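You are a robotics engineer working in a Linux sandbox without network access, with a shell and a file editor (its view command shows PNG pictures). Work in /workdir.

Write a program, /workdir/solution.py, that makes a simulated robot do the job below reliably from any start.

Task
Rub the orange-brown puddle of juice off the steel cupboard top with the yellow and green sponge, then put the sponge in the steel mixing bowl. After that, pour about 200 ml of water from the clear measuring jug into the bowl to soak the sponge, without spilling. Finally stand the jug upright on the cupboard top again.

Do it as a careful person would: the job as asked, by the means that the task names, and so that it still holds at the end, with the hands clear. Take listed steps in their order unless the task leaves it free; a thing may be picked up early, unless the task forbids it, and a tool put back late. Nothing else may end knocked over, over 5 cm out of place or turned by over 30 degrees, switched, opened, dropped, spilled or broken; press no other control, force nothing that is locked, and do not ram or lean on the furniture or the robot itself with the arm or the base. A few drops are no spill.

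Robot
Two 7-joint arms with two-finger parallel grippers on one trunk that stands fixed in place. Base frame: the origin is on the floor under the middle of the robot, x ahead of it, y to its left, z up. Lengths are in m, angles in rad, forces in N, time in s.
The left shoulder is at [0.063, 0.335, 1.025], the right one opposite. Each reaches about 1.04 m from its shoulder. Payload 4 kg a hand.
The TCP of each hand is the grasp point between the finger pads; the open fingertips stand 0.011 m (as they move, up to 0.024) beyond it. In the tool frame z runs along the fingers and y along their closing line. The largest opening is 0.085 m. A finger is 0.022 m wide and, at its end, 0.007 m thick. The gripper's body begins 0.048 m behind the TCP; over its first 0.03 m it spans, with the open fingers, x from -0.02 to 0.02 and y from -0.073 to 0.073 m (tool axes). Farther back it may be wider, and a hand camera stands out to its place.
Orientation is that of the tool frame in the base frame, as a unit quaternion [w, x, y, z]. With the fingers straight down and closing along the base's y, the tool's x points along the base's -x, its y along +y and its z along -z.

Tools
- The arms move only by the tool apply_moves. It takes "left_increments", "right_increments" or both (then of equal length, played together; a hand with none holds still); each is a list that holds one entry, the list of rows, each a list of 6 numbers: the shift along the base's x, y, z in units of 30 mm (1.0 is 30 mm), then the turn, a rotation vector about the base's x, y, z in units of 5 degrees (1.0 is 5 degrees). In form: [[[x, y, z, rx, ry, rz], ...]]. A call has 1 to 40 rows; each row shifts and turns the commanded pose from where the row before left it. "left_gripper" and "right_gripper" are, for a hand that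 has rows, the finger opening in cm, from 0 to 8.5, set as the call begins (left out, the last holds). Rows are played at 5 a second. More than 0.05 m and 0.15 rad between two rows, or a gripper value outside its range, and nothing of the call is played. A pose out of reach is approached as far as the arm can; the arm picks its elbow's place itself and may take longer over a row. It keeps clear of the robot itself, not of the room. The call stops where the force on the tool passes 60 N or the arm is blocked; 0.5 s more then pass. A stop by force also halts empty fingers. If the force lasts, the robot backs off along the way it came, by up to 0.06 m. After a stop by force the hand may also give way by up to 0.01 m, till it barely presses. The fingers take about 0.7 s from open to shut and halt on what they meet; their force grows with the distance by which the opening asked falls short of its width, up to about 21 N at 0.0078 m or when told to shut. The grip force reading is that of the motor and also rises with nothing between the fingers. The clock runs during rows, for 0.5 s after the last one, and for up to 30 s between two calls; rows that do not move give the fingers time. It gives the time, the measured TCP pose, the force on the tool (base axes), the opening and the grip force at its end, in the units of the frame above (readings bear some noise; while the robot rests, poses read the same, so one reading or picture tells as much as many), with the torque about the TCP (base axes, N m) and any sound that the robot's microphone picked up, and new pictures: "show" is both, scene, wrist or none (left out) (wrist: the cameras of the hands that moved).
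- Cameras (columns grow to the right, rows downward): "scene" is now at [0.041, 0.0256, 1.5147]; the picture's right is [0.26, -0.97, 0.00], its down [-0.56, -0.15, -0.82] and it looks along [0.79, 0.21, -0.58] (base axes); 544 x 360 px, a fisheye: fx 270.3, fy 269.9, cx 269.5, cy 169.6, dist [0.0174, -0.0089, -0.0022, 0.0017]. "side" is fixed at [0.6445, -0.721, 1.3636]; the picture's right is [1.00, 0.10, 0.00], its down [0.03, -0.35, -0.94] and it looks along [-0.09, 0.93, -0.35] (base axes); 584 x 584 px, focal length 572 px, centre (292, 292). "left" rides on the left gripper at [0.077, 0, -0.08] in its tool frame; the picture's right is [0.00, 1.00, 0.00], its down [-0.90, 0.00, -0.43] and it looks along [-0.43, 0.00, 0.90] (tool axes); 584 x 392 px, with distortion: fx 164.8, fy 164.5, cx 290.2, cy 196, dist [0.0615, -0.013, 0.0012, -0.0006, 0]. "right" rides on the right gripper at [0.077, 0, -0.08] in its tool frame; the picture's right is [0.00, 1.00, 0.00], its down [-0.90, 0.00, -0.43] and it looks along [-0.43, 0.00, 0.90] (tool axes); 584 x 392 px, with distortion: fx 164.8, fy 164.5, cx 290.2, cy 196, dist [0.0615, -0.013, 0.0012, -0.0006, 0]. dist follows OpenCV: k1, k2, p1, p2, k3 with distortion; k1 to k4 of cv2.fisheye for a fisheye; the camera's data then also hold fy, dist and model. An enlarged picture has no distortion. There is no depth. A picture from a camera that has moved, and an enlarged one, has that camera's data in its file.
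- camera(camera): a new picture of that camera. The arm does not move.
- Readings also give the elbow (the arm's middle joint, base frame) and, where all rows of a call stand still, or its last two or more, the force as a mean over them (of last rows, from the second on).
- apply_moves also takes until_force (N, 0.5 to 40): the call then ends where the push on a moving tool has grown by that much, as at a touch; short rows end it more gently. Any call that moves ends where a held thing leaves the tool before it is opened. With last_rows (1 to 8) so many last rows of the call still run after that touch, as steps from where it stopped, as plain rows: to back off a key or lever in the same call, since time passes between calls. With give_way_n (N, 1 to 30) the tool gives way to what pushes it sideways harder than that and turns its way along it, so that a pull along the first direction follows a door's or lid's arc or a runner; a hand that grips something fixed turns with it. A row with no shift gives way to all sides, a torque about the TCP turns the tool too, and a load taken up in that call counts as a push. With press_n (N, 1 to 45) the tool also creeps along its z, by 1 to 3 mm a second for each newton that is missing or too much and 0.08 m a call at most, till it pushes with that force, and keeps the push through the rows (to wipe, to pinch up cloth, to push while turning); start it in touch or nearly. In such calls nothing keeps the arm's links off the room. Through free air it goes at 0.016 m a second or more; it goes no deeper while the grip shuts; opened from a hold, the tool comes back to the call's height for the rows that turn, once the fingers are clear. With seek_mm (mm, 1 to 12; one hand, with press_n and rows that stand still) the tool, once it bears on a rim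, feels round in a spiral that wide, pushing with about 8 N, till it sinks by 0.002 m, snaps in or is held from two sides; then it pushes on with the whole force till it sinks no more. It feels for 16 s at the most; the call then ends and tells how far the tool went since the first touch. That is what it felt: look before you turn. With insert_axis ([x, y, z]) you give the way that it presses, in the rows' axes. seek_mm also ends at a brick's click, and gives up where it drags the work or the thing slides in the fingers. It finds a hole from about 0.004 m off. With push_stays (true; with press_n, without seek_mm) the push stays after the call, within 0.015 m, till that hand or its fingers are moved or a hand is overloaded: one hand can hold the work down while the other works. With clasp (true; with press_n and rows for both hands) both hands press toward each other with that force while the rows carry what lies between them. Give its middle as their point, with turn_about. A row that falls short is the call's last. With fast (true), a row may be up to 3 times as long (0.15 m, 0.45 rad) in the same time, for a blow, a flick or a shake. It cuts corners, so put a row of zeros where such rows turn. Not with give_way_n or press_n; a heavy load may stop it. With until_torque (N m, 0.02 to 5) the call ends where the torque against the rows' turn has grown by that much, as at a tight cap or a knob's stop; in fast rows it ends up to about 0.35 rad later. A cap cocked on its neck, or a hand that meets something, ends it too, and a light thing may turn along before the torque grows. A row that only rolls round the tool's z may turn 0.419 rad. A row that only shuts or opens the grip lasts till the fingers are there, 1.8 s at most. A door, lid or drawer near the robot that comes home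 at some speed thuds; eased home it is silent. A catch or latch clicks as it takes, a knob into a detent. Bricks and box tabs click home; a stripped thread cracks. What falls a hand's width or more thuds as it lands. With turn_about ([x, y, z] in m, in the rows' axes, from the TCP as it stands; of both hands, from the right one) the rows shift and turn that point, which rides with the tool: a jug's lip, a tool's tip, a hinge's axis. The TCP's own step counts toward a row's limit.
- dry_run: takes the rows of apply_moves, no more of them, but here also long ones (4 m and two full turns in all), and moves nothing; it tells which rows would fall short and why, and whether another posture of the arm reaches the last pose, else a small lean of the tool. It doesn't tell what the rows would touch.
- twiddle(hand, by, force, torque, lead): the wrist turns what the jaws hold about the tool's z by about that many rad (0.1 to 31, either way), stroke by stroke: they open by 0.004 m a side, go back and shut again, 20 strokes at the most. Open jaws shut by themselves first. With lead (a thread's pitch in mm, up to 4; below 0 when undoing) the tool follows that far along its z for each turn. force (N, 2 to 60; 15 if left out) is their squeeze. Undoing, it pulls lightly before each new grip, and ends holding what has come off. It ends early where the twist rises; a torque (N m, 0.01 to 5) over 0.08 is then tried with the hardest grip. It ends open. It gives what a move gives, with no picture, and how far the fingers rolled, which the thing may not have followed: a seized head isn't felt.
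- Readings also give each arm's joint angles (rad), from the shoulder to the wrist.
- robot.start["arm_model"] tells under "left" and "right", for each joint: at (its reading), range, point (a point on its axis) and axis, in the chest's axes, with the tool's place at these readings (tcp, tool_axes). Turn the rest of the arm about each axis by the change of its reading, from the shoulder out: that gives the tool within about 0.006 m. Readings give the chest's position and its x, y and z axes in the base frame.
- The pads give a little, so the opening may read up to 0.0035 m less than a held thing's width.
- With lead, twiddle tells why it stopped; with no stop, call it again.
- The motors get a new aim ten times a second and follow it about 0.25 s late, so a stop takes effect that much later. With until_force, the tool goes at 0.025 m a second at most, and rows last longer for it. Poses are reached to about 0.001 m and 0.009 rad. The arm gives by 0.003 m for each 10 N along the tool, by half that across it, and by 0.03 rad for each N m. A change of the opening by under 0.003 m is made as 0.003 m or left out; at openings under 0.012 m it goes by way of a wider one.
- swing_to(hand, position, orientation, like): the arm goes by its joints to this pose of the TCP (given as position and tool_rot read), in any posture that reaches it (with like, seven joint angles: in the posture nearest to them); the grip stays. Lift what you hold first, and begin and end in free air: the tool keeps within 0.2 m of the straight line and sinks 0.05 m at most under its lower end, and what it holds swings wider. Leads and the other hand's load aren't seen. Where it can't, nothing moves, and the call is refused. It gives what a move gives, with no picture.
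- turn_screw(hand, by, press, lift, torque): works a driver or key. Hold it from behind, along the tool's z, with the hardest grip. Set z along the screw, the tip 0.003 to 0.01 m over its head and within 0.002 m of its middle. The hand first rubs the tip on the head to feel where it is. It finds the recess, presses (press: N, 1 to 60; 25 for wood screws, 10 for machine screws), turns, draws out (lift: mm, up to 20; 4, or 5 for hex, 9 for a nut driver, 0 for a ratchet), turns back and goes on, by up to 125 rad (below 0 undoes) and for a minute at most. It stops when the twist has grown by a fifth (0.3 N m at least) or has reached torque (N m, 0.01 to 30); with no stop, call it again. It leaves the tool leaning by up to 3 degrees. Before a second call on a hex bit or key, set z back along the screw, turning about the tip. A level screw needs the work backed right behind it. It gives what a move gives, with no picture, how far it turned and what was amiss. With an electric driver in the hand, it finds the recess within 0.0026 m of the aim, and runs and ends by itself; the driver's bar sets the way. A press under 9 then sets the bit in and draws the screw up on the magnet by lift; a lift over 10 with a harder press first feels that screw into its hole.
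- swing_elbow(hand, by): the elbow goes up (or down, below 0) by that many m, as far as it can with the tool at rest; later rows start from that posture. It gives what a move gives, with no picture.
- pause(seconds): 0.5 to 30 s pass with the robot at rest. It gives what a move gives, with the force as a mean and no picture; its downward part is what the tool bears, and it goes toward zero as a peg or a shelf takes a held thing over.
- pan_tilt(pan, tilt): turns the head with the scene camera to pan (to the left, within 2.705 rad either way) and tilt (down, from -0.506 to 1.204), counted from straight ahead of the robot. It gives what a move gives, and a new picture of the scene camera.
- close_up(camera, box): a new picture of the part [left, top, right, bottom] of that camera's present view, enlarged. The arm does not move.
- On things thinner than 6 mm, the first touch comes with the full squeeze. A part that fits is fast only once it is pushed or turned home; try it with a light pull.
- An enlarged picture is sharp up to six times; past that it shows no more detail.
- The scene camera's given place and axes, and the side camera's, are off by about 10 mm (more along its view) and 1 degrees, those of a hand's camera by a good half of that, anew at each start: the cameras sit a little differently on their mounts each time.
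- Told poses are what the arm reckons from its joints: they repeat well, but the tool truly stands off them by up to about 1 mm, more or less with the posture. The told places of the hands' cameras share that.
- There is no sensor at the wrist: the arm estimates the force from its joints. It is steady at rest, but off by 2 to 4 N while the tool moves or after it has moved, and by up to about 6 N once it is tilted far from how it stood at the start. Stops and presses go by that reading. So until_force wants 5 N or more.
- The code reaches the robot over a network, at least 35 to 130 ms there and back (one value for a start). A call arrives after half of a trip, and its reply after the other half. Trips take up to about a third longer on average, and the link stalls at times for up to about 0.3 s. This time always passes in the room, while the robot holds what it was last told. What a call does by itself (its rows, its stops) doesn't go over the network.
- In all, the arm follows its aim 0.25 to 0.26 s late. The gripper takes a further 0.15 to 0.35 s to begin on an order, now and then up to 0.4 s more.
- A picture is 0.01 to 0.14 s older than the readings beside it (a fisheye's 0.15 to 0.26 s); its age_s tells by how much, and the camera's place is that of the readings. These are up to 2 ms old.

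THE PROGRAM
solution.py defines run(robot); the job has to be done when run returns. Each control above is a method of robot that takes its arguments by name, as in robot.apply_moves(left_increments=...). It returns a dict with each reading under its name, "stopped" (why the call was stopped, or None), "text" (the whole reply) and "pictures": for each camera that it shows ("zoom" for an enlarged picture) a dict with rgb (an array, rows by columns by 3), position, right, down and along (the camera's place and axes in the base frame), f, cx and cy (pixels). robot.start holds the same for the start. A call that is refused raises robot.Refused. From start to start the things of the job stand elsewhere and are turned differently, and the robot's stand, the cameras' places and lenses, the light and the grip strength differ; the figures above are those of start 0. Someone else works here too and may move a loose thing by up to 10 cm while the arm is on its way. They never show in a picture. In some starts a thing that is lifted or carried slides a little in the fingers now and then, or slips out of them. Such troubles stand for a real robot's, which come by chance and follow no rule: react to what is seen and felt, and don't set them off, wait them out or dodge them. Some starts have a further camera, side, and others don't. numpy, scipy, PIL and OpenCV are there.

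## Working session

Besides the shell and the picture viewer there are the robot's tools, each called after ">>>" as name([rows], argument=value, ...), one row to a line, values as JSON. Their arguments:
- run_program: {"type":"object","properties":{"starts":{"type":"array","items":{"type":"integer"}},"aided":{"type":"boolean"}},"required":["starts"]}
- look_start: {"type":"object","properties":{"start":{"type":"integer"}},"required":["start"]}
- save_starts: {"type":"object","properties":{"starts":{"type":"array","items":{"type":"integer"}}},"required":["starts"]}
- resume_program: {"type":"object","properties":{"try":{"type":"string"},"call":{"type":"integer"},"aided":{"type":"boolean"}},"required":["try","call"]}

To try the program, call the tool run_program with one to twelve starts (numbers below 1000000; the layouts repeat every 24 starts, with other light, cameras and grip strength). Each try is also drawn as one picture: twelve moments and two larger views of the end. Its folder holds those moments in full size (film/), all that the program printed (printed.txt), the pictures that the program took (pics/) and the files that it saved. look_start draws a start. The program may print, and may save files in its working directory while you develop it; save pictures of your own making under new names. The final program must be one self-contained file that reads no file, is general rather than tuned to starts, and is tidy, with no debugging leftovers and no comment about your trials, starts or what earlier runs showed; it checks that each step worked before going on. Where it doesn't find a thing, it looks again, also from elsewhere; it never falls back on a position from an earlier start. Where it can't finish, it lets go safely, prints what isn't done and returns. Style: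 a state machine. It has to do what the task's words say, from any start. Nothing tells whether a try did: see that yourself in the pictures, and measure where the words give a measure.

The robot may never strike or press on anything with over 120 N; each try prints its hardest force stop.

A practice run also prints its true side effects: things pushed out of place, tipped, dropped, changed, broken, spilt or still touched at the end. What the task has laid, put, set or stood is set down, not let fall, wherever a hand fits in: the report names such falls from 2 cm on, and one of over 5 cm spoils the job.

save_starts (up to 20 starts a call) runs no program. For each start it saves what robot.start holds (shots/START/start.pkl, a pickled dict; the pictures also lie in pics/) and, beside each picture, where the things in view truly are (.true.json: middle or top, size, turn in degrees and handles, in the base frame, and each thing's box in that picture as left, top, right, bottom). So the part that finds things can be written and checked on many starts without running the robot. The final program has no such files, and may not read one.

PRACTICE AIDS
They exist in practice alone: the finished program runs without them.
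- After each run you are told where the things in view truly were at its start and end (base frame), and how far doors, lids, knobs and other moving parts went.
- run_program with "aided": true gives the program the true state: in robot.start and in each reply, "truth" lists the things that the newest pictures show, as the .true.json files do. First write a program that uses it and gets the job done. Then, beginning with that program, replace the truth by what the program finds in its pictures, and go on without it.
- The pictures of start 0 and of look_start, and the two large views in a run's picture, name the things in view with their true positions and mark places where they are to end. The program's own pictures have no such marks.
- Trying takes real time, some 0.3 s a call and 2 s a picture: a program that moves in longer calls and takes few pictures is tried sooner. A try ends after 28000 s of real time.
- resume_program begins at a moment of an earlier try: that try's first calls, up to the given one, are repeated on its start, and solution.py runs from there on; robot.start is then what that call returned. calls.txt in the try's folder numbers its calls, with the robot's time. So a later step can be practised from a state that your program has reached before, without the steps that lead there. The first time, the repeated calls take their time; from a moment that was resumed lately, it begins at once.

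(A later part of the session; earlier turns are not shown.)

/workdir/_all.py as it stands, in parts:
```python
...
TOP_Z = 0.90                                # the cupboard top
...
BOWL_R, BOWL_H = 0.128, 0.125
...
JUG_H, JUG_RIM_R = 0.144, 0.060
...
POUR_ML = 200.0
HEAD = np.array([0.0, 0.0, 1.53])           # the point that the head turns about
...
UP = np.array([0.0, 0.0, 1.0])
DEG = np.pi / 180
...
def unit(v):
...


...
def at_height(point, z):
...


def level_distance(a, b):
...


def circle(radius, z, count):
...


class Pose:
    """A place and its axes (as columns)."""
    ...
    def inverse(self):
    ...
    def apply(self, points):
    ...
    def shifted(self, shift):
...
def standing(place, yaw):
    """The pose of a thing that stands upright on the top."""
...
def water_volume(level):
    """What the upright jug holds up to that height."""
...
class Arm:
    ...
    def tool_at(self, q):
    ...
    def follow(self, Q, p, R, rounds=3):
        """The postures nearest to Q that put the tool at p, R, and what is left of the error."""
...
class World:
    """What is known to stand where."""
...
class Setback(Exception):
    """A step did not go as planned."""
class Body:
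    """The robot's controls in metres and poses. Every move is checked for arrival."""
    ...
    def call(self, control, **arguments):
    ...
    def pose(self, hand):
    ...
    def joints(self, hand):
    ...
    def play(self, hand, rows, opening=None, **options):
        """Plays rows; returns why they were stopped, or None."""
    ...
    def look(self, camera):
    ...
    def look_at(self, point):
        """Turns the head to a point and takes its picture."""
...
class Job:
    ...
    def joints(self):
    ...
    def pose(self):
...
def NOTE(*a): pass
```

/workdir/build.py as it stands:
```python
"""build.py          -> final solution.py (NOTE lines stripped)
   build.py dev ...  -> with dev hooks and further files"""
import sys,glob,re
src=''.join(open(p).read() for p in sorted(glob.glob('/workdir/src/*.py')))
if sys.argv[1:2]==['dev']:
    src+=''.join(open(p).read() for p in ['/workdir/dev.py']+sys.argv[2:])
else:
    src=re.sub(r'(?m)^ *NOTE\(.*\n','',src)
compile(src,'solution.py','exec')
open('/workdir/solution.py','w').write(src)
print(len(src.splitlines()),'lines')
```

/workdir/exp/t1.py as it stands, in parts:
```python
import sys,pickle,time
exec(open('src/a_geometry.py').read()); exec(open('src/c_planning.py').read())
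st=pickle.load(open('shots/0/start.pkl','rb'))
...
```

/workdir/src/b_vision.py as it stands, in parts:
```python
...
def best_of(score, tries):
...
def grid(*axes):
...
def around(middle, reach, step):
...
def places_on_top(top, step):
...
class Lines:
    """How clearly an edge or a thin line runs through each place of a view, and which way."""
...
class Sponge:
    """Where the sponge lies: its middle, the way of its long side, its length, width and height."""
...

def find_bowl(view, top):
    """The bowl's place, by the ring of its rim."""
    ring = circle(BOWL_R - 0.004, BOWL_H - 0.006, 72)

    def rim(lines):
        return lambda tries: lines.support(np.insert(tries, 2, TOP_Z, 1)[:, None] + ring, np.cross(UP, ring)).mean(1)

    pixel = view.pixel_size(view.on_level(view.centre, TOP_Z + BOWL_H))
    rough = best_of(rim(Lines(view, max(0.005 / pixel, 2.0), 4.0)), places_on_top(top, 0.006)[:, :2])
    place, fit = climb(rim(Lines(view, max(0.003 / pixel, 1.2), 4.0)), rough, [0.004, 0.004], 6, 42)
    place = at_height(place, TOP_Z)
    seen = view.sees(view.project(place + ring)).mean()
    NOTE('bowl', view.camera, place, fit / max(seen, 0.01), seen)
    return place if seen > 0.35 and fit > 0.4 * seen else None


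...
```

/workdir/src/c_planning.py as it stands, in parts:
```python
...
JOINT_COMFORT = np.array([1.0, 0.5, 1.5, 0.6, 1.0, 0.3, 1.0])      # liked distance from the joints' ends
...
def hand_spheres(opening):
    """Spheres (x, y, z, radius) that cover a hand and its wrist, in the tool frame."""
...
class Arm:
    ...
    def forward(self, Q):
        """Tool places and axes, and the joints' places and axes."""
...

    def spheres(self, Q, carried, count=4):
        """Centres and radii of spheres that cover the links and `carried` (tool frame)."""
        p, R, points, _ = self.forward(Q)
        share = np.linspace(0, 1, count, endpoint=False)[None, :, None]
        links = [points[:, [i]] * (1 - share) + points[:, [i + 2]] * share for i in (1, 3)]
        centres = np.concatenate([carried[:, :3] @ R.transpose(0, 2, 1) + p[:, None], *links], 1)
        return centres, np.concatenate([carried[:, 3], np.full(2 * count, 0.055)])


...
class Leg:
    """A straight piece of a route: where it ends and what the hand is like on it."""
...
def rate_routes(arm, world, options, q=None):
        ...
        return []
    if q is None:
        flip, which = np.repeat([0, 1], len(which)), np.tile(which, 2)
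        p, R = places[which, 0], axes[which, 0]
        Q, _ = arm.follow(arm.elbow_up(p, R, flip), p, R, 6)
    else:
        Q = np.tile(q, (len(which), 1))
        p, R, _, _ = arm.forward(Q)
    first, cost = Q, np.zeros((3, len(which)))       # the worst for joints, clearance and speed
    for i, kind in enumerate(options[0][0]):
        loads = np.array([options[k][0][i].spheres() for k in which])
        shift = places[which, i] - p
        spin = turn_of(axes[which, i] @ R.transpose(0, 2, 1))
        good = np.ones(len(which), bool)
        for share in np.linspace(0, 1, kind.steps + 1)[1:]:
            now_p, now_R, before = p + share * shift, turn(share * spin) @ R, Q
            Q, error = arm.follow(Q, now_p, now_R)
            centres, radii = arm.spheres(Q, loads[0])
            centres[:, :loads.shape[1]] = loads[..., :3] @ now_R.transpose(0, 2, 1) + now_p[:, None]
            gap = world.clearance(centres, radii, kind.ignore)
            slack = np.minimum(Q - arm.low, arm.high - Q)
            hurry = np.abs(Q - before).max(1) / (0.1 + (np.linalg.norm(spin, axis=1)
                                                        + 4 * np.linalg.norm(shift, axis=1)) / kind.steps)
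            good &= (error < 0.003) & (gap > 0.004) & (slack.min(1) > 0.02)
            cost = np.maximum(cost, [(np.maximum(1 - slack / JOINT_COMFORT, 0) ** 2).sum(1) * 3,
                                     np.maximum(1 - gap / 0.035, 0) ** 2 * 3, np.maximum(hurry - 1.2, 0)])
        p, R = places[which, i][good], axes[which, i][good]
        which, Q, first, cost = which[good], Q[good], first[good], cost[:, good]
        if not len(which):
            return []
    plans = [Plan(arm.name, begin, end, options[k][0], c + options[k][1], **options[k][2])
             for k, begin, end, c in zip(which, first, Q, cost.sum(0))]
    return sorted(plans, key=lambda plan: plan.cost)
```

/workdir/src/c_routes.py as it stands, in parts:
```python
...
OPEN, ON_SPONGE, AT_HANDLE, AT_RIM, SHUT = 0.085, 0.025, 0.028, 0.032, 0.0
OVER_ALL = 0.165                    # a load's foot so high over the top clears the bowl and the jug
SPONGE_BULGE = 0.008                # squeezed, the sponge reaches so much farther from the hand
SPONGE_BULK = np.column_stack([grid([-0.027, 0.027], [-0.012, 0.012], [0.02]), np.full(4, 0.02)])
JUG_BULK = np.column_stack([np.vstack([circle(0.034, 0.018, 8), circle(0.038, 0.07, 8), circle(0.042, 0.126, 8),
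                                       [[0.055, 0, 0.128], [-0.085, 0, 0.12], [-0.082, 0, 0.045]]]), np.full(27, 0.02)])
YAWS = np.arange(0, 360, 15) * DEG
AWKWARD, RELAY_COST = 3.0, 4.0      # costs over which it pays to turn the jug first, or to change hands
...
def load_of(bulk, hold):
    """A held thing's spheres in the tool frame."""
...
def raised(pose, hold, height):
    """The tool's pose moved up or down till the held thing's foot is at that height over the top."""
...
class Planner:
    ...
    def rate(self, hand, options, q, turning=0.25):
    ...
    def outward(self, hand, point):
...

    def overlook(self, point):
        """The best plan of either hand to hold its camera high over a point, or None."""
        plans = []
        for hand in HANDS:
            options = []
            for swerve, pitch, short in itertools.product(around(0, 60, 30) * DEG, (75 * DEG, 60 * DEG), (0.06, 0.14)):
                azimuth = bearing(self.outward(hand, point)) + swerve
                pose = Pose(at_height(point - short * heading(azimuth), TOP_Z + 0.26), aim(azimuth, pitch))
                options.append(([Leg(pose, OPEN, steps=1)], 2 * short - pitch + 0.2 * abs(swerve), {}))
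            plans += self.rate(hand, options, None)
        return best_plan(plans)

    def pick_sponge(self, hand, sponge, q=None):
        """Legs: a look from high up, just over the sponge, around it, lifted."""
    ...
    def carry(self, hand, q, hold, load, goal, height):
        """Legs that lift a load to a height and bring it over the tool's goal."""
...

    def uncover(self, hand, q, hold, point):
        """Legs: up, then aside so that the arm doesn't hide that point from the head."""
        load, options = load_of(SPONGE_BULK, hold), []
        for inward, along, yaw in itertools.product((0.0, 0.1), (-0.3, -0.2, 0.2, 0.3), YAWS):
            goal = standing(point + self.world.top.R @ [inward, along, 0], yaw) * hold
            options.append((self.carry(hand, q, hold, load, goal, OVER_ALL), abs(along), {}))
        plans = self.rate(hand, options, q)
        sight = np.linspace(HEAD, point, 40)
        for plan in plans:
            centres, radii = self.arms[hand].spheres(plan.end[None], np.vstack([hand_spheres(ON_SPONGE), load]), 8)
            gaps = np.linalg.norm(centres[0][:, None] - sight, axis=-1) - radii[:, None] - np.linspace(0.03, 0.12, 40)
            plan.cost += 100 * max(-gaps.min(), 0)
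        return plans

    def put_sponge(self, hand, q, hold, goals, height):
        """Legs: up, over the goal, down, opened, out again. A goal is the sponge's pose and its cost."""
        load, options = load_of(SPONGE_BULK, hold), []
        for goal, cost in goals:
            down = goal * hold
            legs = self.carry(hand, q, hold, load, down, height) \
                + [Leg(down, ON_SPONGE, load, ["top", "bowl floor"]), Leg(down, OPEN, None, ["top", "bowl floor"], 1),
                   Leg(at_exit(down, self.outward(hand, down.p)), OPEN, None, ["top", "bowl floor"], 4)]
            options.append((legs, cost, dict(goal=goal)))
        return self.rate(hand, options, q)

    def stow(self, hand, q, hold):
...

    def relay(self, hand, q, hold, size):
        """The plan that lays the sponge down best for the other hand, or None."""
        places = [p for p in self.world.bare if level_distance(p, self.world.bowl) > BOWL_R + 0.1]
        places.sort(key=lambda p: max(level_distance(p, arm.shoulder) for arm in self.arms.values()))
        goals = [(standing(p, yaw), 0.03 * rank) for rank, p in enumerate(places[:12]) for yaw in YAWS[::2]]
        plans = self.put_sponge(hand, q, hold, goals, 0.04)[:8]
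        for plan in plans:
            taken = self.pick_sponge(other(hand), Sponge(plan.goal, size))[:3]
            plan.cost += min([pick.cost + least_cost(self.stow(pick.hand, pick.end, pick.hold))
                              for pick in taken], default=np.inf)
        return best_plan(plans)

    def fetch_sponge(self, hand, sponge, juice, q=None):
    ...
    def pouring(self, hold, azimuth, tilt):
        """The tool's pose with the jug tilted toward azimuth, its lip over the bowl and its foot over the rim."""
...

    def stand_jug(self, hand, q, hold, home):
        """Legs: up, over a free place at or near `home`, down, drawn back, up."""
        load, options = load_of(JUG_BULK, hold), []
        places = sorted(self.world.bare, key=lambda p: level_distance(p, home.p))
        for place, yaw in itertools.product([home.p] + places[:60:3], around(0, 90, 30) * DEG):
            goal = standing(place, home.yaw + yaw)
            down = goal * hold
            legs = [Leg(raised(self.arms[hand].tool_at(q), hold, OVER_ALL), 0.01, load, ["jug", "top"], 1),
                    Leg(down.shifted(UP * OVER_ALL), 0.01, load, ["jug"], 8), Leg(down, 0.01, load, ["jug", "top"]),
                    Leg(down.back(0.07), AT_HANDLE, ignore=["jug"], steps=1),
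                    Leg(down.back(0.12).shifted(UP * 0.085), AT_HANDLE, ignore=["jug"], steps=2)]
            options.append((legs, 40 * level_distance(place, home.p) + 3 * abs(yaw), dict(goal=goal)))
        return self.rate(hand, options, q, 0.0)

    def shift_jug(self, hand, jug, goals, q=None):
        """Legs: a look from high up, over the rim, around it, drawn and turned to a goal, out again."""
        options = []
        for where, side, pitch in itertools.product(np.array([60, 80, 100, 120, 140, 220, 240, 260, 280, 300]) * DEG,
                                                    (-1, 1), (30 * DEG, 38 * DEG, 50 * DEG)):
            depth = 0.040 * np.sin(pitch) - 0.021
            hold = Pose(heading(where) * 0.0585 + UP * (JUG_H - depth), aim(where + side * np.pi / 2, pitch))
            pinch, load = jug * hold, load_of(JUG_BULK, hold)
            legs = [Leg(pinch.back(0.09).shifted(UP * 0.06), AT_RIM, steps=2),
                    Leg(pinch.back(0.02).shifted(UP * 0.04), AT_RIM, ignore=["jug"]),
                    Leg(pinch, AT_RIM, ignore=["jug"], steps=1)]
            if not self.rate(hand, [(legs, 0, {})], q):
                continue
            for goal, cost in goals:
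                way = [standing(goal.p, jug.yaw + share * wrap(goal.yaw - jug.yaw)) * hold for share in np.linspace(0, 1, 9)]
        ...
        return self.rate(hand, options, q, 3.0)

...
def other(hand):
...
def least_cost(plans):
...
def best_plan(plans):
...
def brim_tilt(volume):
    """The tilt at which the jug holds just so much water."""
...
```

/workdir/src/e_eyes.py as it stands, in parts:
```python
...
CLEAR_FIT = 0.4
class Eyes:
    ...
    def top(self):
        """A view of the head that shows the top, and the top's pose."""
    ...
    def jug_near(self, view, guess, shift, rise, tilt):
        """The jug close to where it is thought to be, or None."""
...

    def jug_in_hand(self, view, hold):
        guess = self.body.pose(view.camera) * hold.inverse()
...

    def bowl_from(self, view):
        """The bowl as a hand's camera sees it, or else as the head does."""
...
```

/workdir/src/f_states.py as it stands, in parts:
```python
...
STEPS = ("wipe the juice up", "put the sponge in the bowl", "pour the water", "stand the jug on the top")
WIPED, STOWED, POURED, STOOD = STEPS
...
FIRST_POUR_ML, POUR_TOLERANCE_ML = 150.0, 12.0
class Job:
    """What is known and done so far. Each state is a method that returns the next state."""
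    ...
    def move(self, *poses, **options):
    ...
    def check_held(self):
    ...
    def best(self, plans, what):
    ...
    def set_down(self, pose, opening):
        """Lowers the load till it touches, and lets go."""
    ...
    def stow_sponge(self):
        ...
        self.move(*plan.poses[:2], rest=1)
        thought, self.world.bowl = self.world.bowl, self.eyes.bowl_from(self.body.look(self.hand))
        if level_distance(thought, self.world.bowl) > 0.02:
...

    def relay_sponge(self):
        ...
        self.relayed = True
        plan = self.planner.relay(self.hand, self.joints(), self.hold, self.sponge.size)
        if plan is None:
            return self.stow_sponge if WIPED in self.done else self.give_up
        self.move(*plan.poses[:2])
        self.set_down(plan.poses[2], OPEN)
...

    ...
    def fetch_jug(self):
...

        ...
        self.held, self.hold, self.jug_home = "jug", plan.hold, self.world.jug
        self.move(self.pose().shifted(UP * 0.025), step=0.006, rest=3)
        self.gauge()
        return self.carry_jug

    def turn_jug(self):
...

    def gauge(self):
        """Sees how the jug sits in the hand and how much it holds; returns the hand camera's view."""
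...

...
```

```bash
cd /workdir && sed -n 78,84p runs/017_start10/calls.txt; cat > exp/r1.py <<'EOF'

def run(robot):
    b=Body(robot,World()); h='right'; arm=b.arms[h]
    A=b.pose(h); B=arm.tool_at([-0.63,1.28,-1.87,1.08,0.84,0.86,0.53]); Q=b.joints(h)[None]
    rows=b.rows(h,[B],0.018,0.06)
    r=b.call('dry_run',right_increments=[rows]); print(r['text'][:400], list(r))
    for i in range(0,len(rows),3):
        b.play(h,rows[i:i+3]); P=b.pose(h); Q,_=arm.follow(Q,P.p[None],P.R[None],6)
        print(b.joints(h).round(2),Q[0].round(2),np.round(b.now['right_elbow'],2))
    for by in (0.1,0.1,0.3):
        r=b.call('swing_elbow',hand=h,by=by); print(r['time_s'],b.joints(h).round(2),np.round(b.now['right_elbow'],2),b.pose(h).p,r['text'][:150])
    print(arm.low,arm.high)
EOF
python build.py dev exp/r1.py
```

```text
78 204.7 s close_up
79 211.5 s apply_moves
80 211.7 s camera
81 211.8 s close_up
82 218.3 s apply_moves
83 220.5 s apply_moves
84 222.9 s apply_moves
1713 lines
```

>>> resume_program(try="017_start10", call=81, aided=true)

```text
start 10: the program ran to its end; ended at 230 s after 12 calls; force stops 0; side effects: jug is still touched; picture: runs/018_start10/film.png
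truly, at the start (base frame, m): sponge middle [0.547, -0.25, 0.916]; measuring jug middle [0.719, -0.135, 0.972], turned -62.0 degrees; steel mixing bowl middle [0.619, 0.409, 0.962], turned 98.0 degrees; steel cupboard top top [0.742, 0.0, 0.9], turned -90.0 degrees
truly, at the end (base frame, m): sponge middle [0.633, 0.409, 0.923]; measuring jug middle [0.725, -0.133, 1.141], turned -31.0 degrees; steel mixing bowl middle [0.619, 0.409, 0.962], turned 98.0 degrees; steel cupboard top top [0.742, 0.0, 0.9], turned -90.0 degrees; tea towel middle [0.798, -0.45, 0.903], its own corners [[0.684, -0.617, 0.901], [0.689, -0.615, 0.903], [0.688, -0.608, 0.904], [0.688, -0.604, 0.906]], 27% lying open
truly, parts that move: right steel cupboard sliding door slides from 0 (shut) to 640 (open) mm: 0 at the start, 0 to 0 on the way, 0 at the end; left steel cupboard sliding door slides from 0 (shut) to 640 (open) mm: 0 at the start, 0 to 0 on the way, 0 at the end; spray bottle trigger turns from 0 (shut) to 20 (open) degrees: -0 at the start, -0 to -0 on the way, -0 at the end
every row is in reach ['stopped', 'text', 'every row is in reach', 'truth', 'pictures']
[ 0.5   0.65 -0.39  1.21  1.33  0.35 -1.26] [ 0.51  0.65 -0.37  1.21  1.31  0.34 -1.25] [ 0.28 -0.21  1.36]
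[ 0.33  0.6  -0.44  1.32  1.3   0.18 -1.16] [ 0.34  0.6  -0.43  1.32  1.29  0.18 -1.16] [ 0.28 -0.26  1.37]
[ 0.05  0.62 -0.71  1.38  1.21  0.13 -0.9 ] [ 0.03  0.63 -0.73  1.38  1.23  0.14 -0.92] [ 0.3  -0.33  1.37]
[-0.25  0.74 -1.07  1.4   1.14  0.19 -0.58] [-0.25  0.75 -1.09  1.4   1.17  0.2  -0.6 ] [ 0.33 -0.41  1.34]
[-0.44  0.92 -1.38  1.38  1.07  0.33 -0.25] [-0.45  0.93 -1.41  1.38  1.11  0.35 -0.27] [ 0.35 -0.48  1.28]
[-0.55  1.09 -1.62  1.32  1.02  0.5   0.04] [-0.55  1.1  -1.63  1.32  1.04  0.51  0.03] [ 0.37 -0.53  1.23]
[-0.61  1.2  -1.76  1.22  0.93  0.68  0.29] [-0.6   1.22 -1.79  1.22  0.97  0.69  0.27] [ 0.37 -0.56  1.18]
[-0.63  1.29 -1.89  1.09  0.87  0.87  0.51] [-0.62  1.3  -1.91  1.09  0.9   0.87  0.5 ] [ 0.38 -0.58  1.15]
225.1 [-0.66  1.04 -1.38  1.08  0.1   0.72  0.93] [ 0.34 -0.56  1.24] [ 0.786 -0.189  1.177] time_s: 225.1
left_position: [-0.0719, 0.6215, 1.2345]
left_tool_rot: [-0.002, 0.658, 0.753, 0.0]
left_contact_force: [-1.1, 0.6, -2.3]
left_ft_torque
228.3 [-0.38  0.73 -0.42  1.1  -1.02  0.96  1.53] [ 0.32 -0.44  1.34] [ 0.786 -0.188  1.177] time_s: 228.3
left_position: [-0.0719, 0.6214, 1.2346]
left_tool_rot: [-0.002, 0.658, 0.753, 0.0]
left_contact_force: [-1.3, 0.4, -2.4]
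left_ft_torque
229.6 [-0.28  0.7  -0.21  1.1  -1.17  1.04  1.58] [ 0.32 -0.41  1.35] [ 0.786 -0.189  1.177] time_s: 229.6
left_position: [-0.0719, 0.6215, 1.2345]
left_tool_rot: [-0.002, 0.658, 0.753, 0.0]
left_contact_force: [-1.1, 0.6, -2.4]
left_ft_torque
[-3.054 -2.199 -3.054  0.035 -3.054 -2.042 -3.054] [3.054 2.199 3.054 2.531 3.054 2.042 3.054]
```

```bash
cd /workdir && python - <<'EOF'
p='src/c_planning.py'; s=open(p).read()
s=s.replace("first, cost = Q, np.zeros((3, len(which)))       # the worst for joints, clearance and speed",
            "first, cost = Q, np.zeros((4, len(which)))       # the worst for joints, elbow, clearance and speed")
s=s.replace('''            cost = np.maximum(cost, [(np.maximum(1 - slack / JOINT_COMFORT, 0) ** 2).sum(1) * 3,
''','''            cost = np.maximum(cost, [(np.maximum(1 - slack / JOINT_COMFORT, 0) ** 2).sum(1) * 3, 2 * arm.swivel(Q) ** 2,
''')
s=s.replace('''    def spheres(self, Q, carried, count=4):''','''    def swivel(self, Q):
        """How far the elbow is swung out sideways: 0 on top, 1 level with the arm."""
        return np.abs(self.forward(Q)[3][:, 3, 2])

    def spheres(self, Q, carried, count=4):''')
open(p,'w').write(s)

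p='src/c_routes.py'; s=open(p).read()
old=s[s.index('    def uncover(self'):s.index('    def put_sponge(')]
new='''    def uncover(self, hand, q, hold, point):
        """Legs: up, then aside so that the arm doesn't hide the place around that point from the head."""
        load, options = load_of(SPONGE_BULK, hold), []
        for inward, along, yaw in itertools.product((0.0, 0.1), (-0.3, -0.2, 0.2, 0.3), YAWS):
            goal = standing(point + self.world.top.R @ [inward, along, 0], yaw) * hold
            options.append((self.carry(hand, q, hold, load, goal, OVER_ALL), abs(along), {}))
        plans, place = self.rate(hand, options, q), point + np.vstack([circle(r, 0, 12) for r in (0.04, 0.1, 0.14)])
        for plan in plans:
            plan.cost += 30 * self.hidden_share(hand, plan.end, np.vstack([hand_spheres(ON_SPONGE), load]), place)
        return plans

'''
s=s.replace(old,new)
s=s.replace('''    def overlook(self, point):''','''    def hidden_share(self, hand, q, carried, points):
        """The share of the points that the arm, in the posture q, or the bowl hides from the head."""
        centres, radii = self.arms[hand].spheres(q[None], carried, 8)
        offsets = np.vstack([centres[0], self.world.bowl + UP * 0.06]) - HEAD
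        reach = np.sqrt((offsets ** 2).sum(1) - np.append(radii + 0.01, 0.1) ** 2)
        along = unit(points - HEAD) @ offsets.T
        return ((along > reach) & (along < np.linalg.norm(points - HEAD, axis=1)[:, None] + 0.05)).any(1).mean()

    def withdraw(self, hand, q, opening):
        """Legs: back along the fingers, then up and toward the shoulder."""
        here, options = self.arms[hand].tool_at(q), []
        for back, pull in itertools.product((0.07, 0.11, 0.0), (0.0, 0.06, 0.12)):
            free = here.back(back)
            high = at_height(free.p - pull * self.outward(hand, free.p), max(free.p[2], TOP_Z + 0.24))
            options.append(([Leg(free, opening, ignore=["jug", "top", "bowl floor"], steps=1),
                             Leg(Pose(high, here.R), opening, steps=5)], 10 * abs(back - 0.07) + 2 * pull, {}))
        return self.rate(hand, options, q)

    def overlook(self, point):''')
old=s[s.index('    def stand_jug(self'):s.index('    def shift_jug(')]
new='''    def rest_jug(self, hand, q, hold, home, shunned):
        """Legs: up, over a free place near `home` where the head sees it well, down, drawn back, up."""
        load, here, options = load_of(JUG_BULK, hold), self.arms[hand].tool_at(q), []
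        places = [p for p in self.world.bare if self.world.top.inverse().apply(p)[0] > 0.14]
        places = [home.p] + sorted(places, key=lambda p: level_distance(p, home.p))[4:130:5]
        for place, yaw, height in itertools.product(places, around(0, 80, 20) * DEG, (HOVER, OVER_ALL)):
            goal = standing(place, home.yaw + yaw)
            down = goal * hold
            legs = [Leg(raised(here, hold, max(height, (here * hold.inverse()).p[2] - TOP_Z)), 0.01, load, ["jug", "top"], 1),
                    Leg(down.shifted(UP * height), 0.01, load, ["jug", "top"], 10), Leg(down, 0.01, load, ["jug", "top"]),
                    Leg(down.back(0.07), AT_HANDLE, ignore=["jug"], steps=1),
                    Leg(down.back(0.12).shifted(UP * 0.085), AT_HANDLE, ignore=["jug"], steps=2)]
            if height == OVER_ALL or (here * hold.inverse()).p[2] < TOP_Z + 2 * HOVER:
                options.append((legs, 5 * level_distance(place, home.p) + 0.5 * abs(yaw) + height
                                + 5 * sum(level_distance(place, p) < 0.05 for p in shunned), dict(goal=goal)))
        plans, arm = self.rate(hand, options, q, 0.0)[:150], self.arms[hand]
        outline = np.vstack([circle(0.055, HOVER + z, 12) for z in (0, 0.06, JUG_H)])
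        for plan in plans:
            hover = plan.poses[2].shifted(UP * HOVER)
            plan.end = arm.follow(plan.end[None], hover.p[None], hover.R[None], 6)[0][0]
            plan.cost += 8 * self.hidden_share(hand, plan.end, hand_spheres(0.01), plan.goal.p + outline)
        return sorted(plans, key=lambda plan: plan.cost)

'''
s=s.replace(old,new)
s=s.replace('''SPONGE_BULGE =''','''HOVER = 0.03                        # the jug's foot is so high over the top while its water is read
SPONGE_BULGE =''')
s=s.replace('''    def relay(self, hand, q, hold, size):
        """The plan that lays the sponge down best for the other hand, or None."""
        places = [p for p in self.world.bare if level_distance(p, self.world.bowl) > BOWL_R + 0.1]
        places.sort(key=lambda p: max(level_distance(p, arm.shoulder) for arm in self.arms.values()))
        goals = [(standing(p, yaw), 0.03 * rank) for rank, p in enumerate(places[:12]) for yaw in YAWS[::2]]
        plans = self.put_sponge(hand, q, hold, goals, 0.04)[:8]
        for plan in plans:
            taken = self.pick_sponge(other(hand), Sponge(plan.goal, size))[:3]
            plan.cost += min([pick.cost + least_cost(self.stow(pick.hand, pick.end, pick.hold))
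                              for pick in taken], default=np.inf)
        return best_plan(plans)
''','''    def relay(self, hand, q, hold, size):
        """Plans to lay the sponge on the top, where the other hand can bring it to the bowl if that may be."""
        places = [p for p in self.world.bare if level_distance(p, self.world.bowl) > BOWL_R + 0.1]
        places.sort(key=lambda p: max(level_distance(p, arm.shoulder) for arm in self.arms.values()))
        goals = [(standing(p, yaw), 0.03 * rank) for rank, p in enumerate(places[:12]) for yaw in YAWS[::2]]
        plans = (self.put_sponge(hand, q, hold, goals, 0.04) or self.put_sponge(hand, q, hold, goals, OVER_ALL))[:8]
        for plan in plans:
            taken = self.pick_sponge(other(hand), Sponge(plan.goal, size))[:3]
            plan.cost += min([pick.cost + least_cost(self.stow(pick.hand, pick.end, pick.hold))
                              for pick in taken] + [3 * RELAY_COST])
        return plans
''')
open(p,'w').write(s)

p='src/b_vision.py'; s=open(p).read()
s=s.replace('''def find_bowl(view, top):
    """The bowl's place, by the ring of its rim."""
''','''def find_bowl(view, top, near=None):
    """The bowl's place, by the ring of its rim: anywhere on the top, or near a place."""
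''')
s=s.replace('''    rough = best_of(rim(Lines(view, max(0.005 / pixel, 2.0), 4.0)), places_on_top(top, 0.006)[:, :2])
''','''    places = places_on_top(top, 0.006)[:, :2] if near is None else grid(*(around(x, 0.13, 0.005) for x in near[:2]))
    rough = best_of(rim(Lines(view, max(0.005 / pixel, 2.0), 4.0)), places)
''')
open(p,'w').write(s)

p='src/e_eyes.py'; s=open(p).read()
s=s[:s.index('    def jug_in_hand(')]+'''    def jug_in_hand(self, hand, hold):
        """The held jug as the head sees it, or None."""
        guess = self.body.pose(hand) * hold.inverse()
        view = self.body.look_at(guess.p + UP * JUG_H / 2)
        for shift, tilt in ((0.01, 5 * DEG), (0.02, 15 * DEG)):
            jug = self.jug_near(view, guess, shift, 1.5 * shift, tilt)
            if jug and jug.water_fit > CLEAR_FIT:
                return jug
        return None

    def bowl_again(self, cameras):
        """The bowl's place, from the first of these cameras that sees it."""
        for camera in cameras:
            view = self.body.look_at(self.world.bowl) if camera == "scene" else self.body.look(camera)
            bowl = find_bowl(view, self.world.top, self.world.bowl)
            if bowl is not None:
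                return bowl
        raise Setback("the bowl is not to be seen")
'''
open(p,'w').write(s)

p='src/f_states.py'; s=open(p).read()
s=s.replace("self.eyes.bowl_from(self.body.look(self.hand))",'self.eyes.bowl_again([self.hand, "scene"])')
s=s.replace('''        plan = self.planner.relay(self.hand, self.joints(), self.hold, self.sponge.size)
        if plan is None:
            return self.stow_sponge if WIPED in self.done else self.give_up
''','''        plan = self.best(self.planner.relay(self.hand, self.joints(), self.hold, self.sponge.size), "lay the sponge down")
''')
s=s.replace('''        self.move(self.pose().shifted(UP * 0.025), step=0.006, rest=3)
        self.gauge()
        return self.carry_jug
''','''        self.move(self.pose().shifted(UP * HOVER), step=0.006)
        return self.rest_jug
''')
s=s[:s.index('    def gauge(self')]+'''    def rest_jug(self):
        """Holds the jug just over a free place, where the head can read it and it can be stood down."""
        self.check_held()
        plans = self.planner.rest_jug(self.hand, self.joints(), self.hold, self.jug_home, self.shunned)[:6]
        for plan in plans:
            plan.cost += min(least_cost(self.planner.pour(self.hand, plan.end, self.hold)), 10)
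        plan = self.best(plans, "bring the jug to a free place")
        self.jug_home = plan.goal
        self.move(*plan.poses[:2], plan.poses[2].shifted(UP * HOVER), rest=8, **STEADY)
        return self.stand_jug if self.giving_up else self.read_jug

    def read_jug(self):
        """Sees how the jug sits in the hand and how much water has left it."""
        self.check_held()
        jug = self.eyes.jug_in_hand(self.hand, self.hold)
        if jug is None:
            self.shunned.append(self.jug_home.p)
            raise Setback("the jug's water is not to be seen here")
        self.hold, self.volume = Pose(self.hold.p, jug.pose.R.T @ self.pose().R), water_volume(jug.level)
        NOTE('gauge', self.volume, jug.water_fit, self.hold)
        if self.last_tilt is None:
            self.full = self.volume
        if self.full - self.volume < POUR_ML - POUR_TOLERANCE_ML:
            return self.carry_jug
        self.done.add(POURED)
        return self.stand_jug

    def carry_jug(self):
        self.check_held()
        plan = self.best(self.planner.pour(self.hand, self.joints(), self.hold), "pour")
        self.azimuth = plan.azimuth
        self.move(*plan.poses[:2], **STEADY)
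        thought, self.world.bowl = self.world.bowl, self.eyes.bowl_again(["scene", self.hand])
        return self.carry_jug if level_distance(thought, self.world.bowl) > 0.02 else self.pour

    def pour(self):
        """Tilts the jug till it holds no more than is to stay in it, and rights it again.

        The first pour stays well short. What it leaves tells how the tilt has to be corrected.
        """
        def tilt_to(end, **options):
            begin = (self.pose() * self.hold.inverse()).tilt
            self.move(*[self.planner.pouring(self.hold, self.azimuth, tilt)
                        for tilt in np.linspace(begin, end, int(abs(end - begin) / (3 * DEG)) + 2)], **options)

        self.check_held()
        late = 0.0 if self.last_tilt is None else self.last_tilt - brim_tilt(self.volume)
        wanted = POUR_ML if self.full - self.volume > 30 else FIRST_POUR_ML
        NOTE('pour', self.full, self.volume, late / DEG, (brim_tilt(self.full - wanted) + late) / DEG)
        try:
            tilt_to(brim_tilt(self.volume) + late - 5 * DEG, **STEADY)
            tilt_to(brim_tilt(self.full - wanted) + late, spin=0.015, rest=18)
        finally:
            self.last_tilt = (self.pose() * self.hold.inverse()).tilt
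            NOTE('peak', self)
            tilt_to(0.0, **STEADY)
        return self.rest_jug

    def stand_jug(self):
        down = self.jug_home * self.hold
        self.set_down(down, AT_HANDLE)
        self.world.jug = self.jug_home
        self.move(self.pose().back(0.07), step=0.012)
        self.withdraw(down.back(0.12).shifted(UP * 0.085))
        return self.survey

    def check_jug(self):
        """The survey has just found the jug standing on the top."""
        self.done.add(STOOD)
        return None

    # ---- when things go wrong

    def recover(self):
        return self.give_up

    def give_up(self):
        return None


def run(robot):
    job = Job(robot)
    state, visits = job.begin, {}
    while state is not None:
        visits[state] = visits.get(state, 0) + 1
        NOTE('state', state.__name__, job)
        try:
            state = state() if visits[state] < 8 else None
        except Setback as setback:
            print(f"{state.__name__}: {setback}")
            state = job.recover
    for step in STEPS:
        if step not in job.done:
            print("Not done:", step)
'''
open(p,'w').write(s)
EOF
cat src/f_states.py | sed -n 1,130p
```

```text
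# ------------------------------------------------------------------ the state machine

STEPS = ("wipe the juice up", "put the sponge in the bowl", "pour the water", "stand the jug on the top")
WIPED, STOWED, POURED, STOOD = STEPS
HELD_WIDTH = {"sponge": (0.012, 0.05), "jug": (0.005, 0.018), "rim": (0.001, 0.012)}
RUB_FORCE = 8.0
FIRST_POUR_ML, POUR_TOLERANCE_ML = 150.0, 12.0


class Job:
    """What is known and done so far. Each state is a method that returns the next state."""

    def __init__(self, robot):
        self.world = World()
        self.body = Body(robot, self.world)
        self.planner = Planner(self.body.arms, self.world)
        self.eyes = Eyes(self.body, self.planner)
        self.done = set()
        self.hand, self.held, self.hold = HANDS[0], None, None
        self.first_views = []       # what the hands' cameras saw at the start
        self.view = None            # the head's picture from the last survey
        self.puddle = None          # where the juice was at first
        self.juice = None           # what is left of it
        self.sponge = None
        self.relayed = False
        self.jug_home = None        # where the jug was lifted from
        self.full = None            # what the jug held before the first pour
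        self.volume = None          # what it holds now
        self.azimuth = None         # the way in which it pours
        self.last_tilt = None
        self.late = 0.0             # how much more it has to be tilted than its shape tells

    # ---- helpers

    def joints(self):
        return self.body.joints(self.hand)

    def pose(self):
        return self.body.pose(self.hand)

    def move(self, *poses, **options):
        self.body.move(self.hand, poses, **options)

    def holds(self, thing):
        least, most = HELD_WIDTH[thing]
        return least < self.body.width(self.hand) < most

    def check_held(self):
        if not self.holds(self.held):
            raise Setback(f"the {self.held} is no longer in the hand")

    def best(self, plans, what):
        plan = best_plan(plans)
        if plan is None:
            raise Setback(f"no way to {what}")
        return plan

    def approach(self, plan, opening, look_and_plan):
        """Brings the fingers around a thing, looking and planning anew until they are in line with it."""
        self.hand = plan.hand
        self.body.take_up(plan)
        if abs(self.body.width(self.hand) - opening) > 0.003:
            self.body.grip(self.hand, opening)
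        for _ in range(6):
            plan = look_and_plan()
            high, near, grasp = plan.poses[:3]
            if self.pose().is_near(near, 0.012, 8 * DEG):
                self.move(near, rest=1, within=0.003)
                self.move(grasp, step=0.005, until_force=12, within=0.004)
                return plan
            self.move(*([near] if self.pose().is_near(near, 0.04, 20 * DEG) or self.pose().is_near(high, 0.04, 20 * DEG)
                        else [high]), rest=1)
        raise Setback("the hand does not come in line with the thing")

    def close_on(self, thing):
        self.body.grip(self.hand, SHUT)
        if not self.holds(thing):
            raise Setback(f"the fingers missed the {thing}")

    def set_down(self, pose, opening):
        """Lowers the load till it touches, and lets go."""
        self.move(pose.shifted(UP * 0.02), step=0.02, spin=0.06)
        self.check_held()
        for _ in range(3):
            self.body.feel_down(self.hand, pose.shifted(-UP * 0.005), 6)
            if self.pose().p[2] < pose.p[2] + 0.006:
                break
        self.body.grip(self.hand, opening)
        self.held = None

    # ---- getting to know the place

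    def begin(self):
        self.first_views = [self.eyes.calibrate_hand(hand, self.body.now["pictures"][hand]) for hand in HANDS]
        return self.look_around

    def look_around(self):
        for hand in HANDS:
            self.body.park(hand)
            if self.body.camera_fix[hand] is None:
                self.eyes.calibrate_hand(hand, self.body.picture(hand))
        self.view, self.world.top = self.eyes.top()
        self.world.posts = find_posts(self.view, self.world.top)
        self.puddle = self.eyes.search("juice", find_puddle, self.view)
        return self.measure_puddle

    def measure_puddle(self):
        """A hand's camera places the puddle exactly; the head's camera is set right by it."""
        top = self.world.top
        seen = [find_puddle(view, top) for view in self.first_views]
        seen = [patch for patch in seen if patch is not None and level_distance(patch.mean(0), self.puddle.mean(0)) < 0.1]
        if not seen:
            plan = self.best([self.planner.overlook(self.puddle.mean(0))], "overlook the juice")
            self.body.take_up(plan)
            seen = [self.eyes.search("juice", find_puddle, self.body.look(plan.hand))]
        self.puddle = self.juice = max(seen, key=len)
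        by_head = find_puddle(self.view, top)
        NOTE('puddle', [(p.mean(0), len(p)) for p in seen], by_head.mean(0), len(by_head))
        if by_head is not None:
            self.eyes.calibrate_head(self.view, by_head.mean(0), self.puddle.mean(0))
        return self.survey

    def survey(self):
        world, view = self.world, self.eyes.head_view()
        world.top = find_top(view) or world.top
        world.posts, world.bare, self.view = find_posts(view, world.top), find_bare(view, world.top), view
        NOTE('top', world.top)
        world.jug = self.eyes.search("jug", self.eyes.find_jug, view)
```

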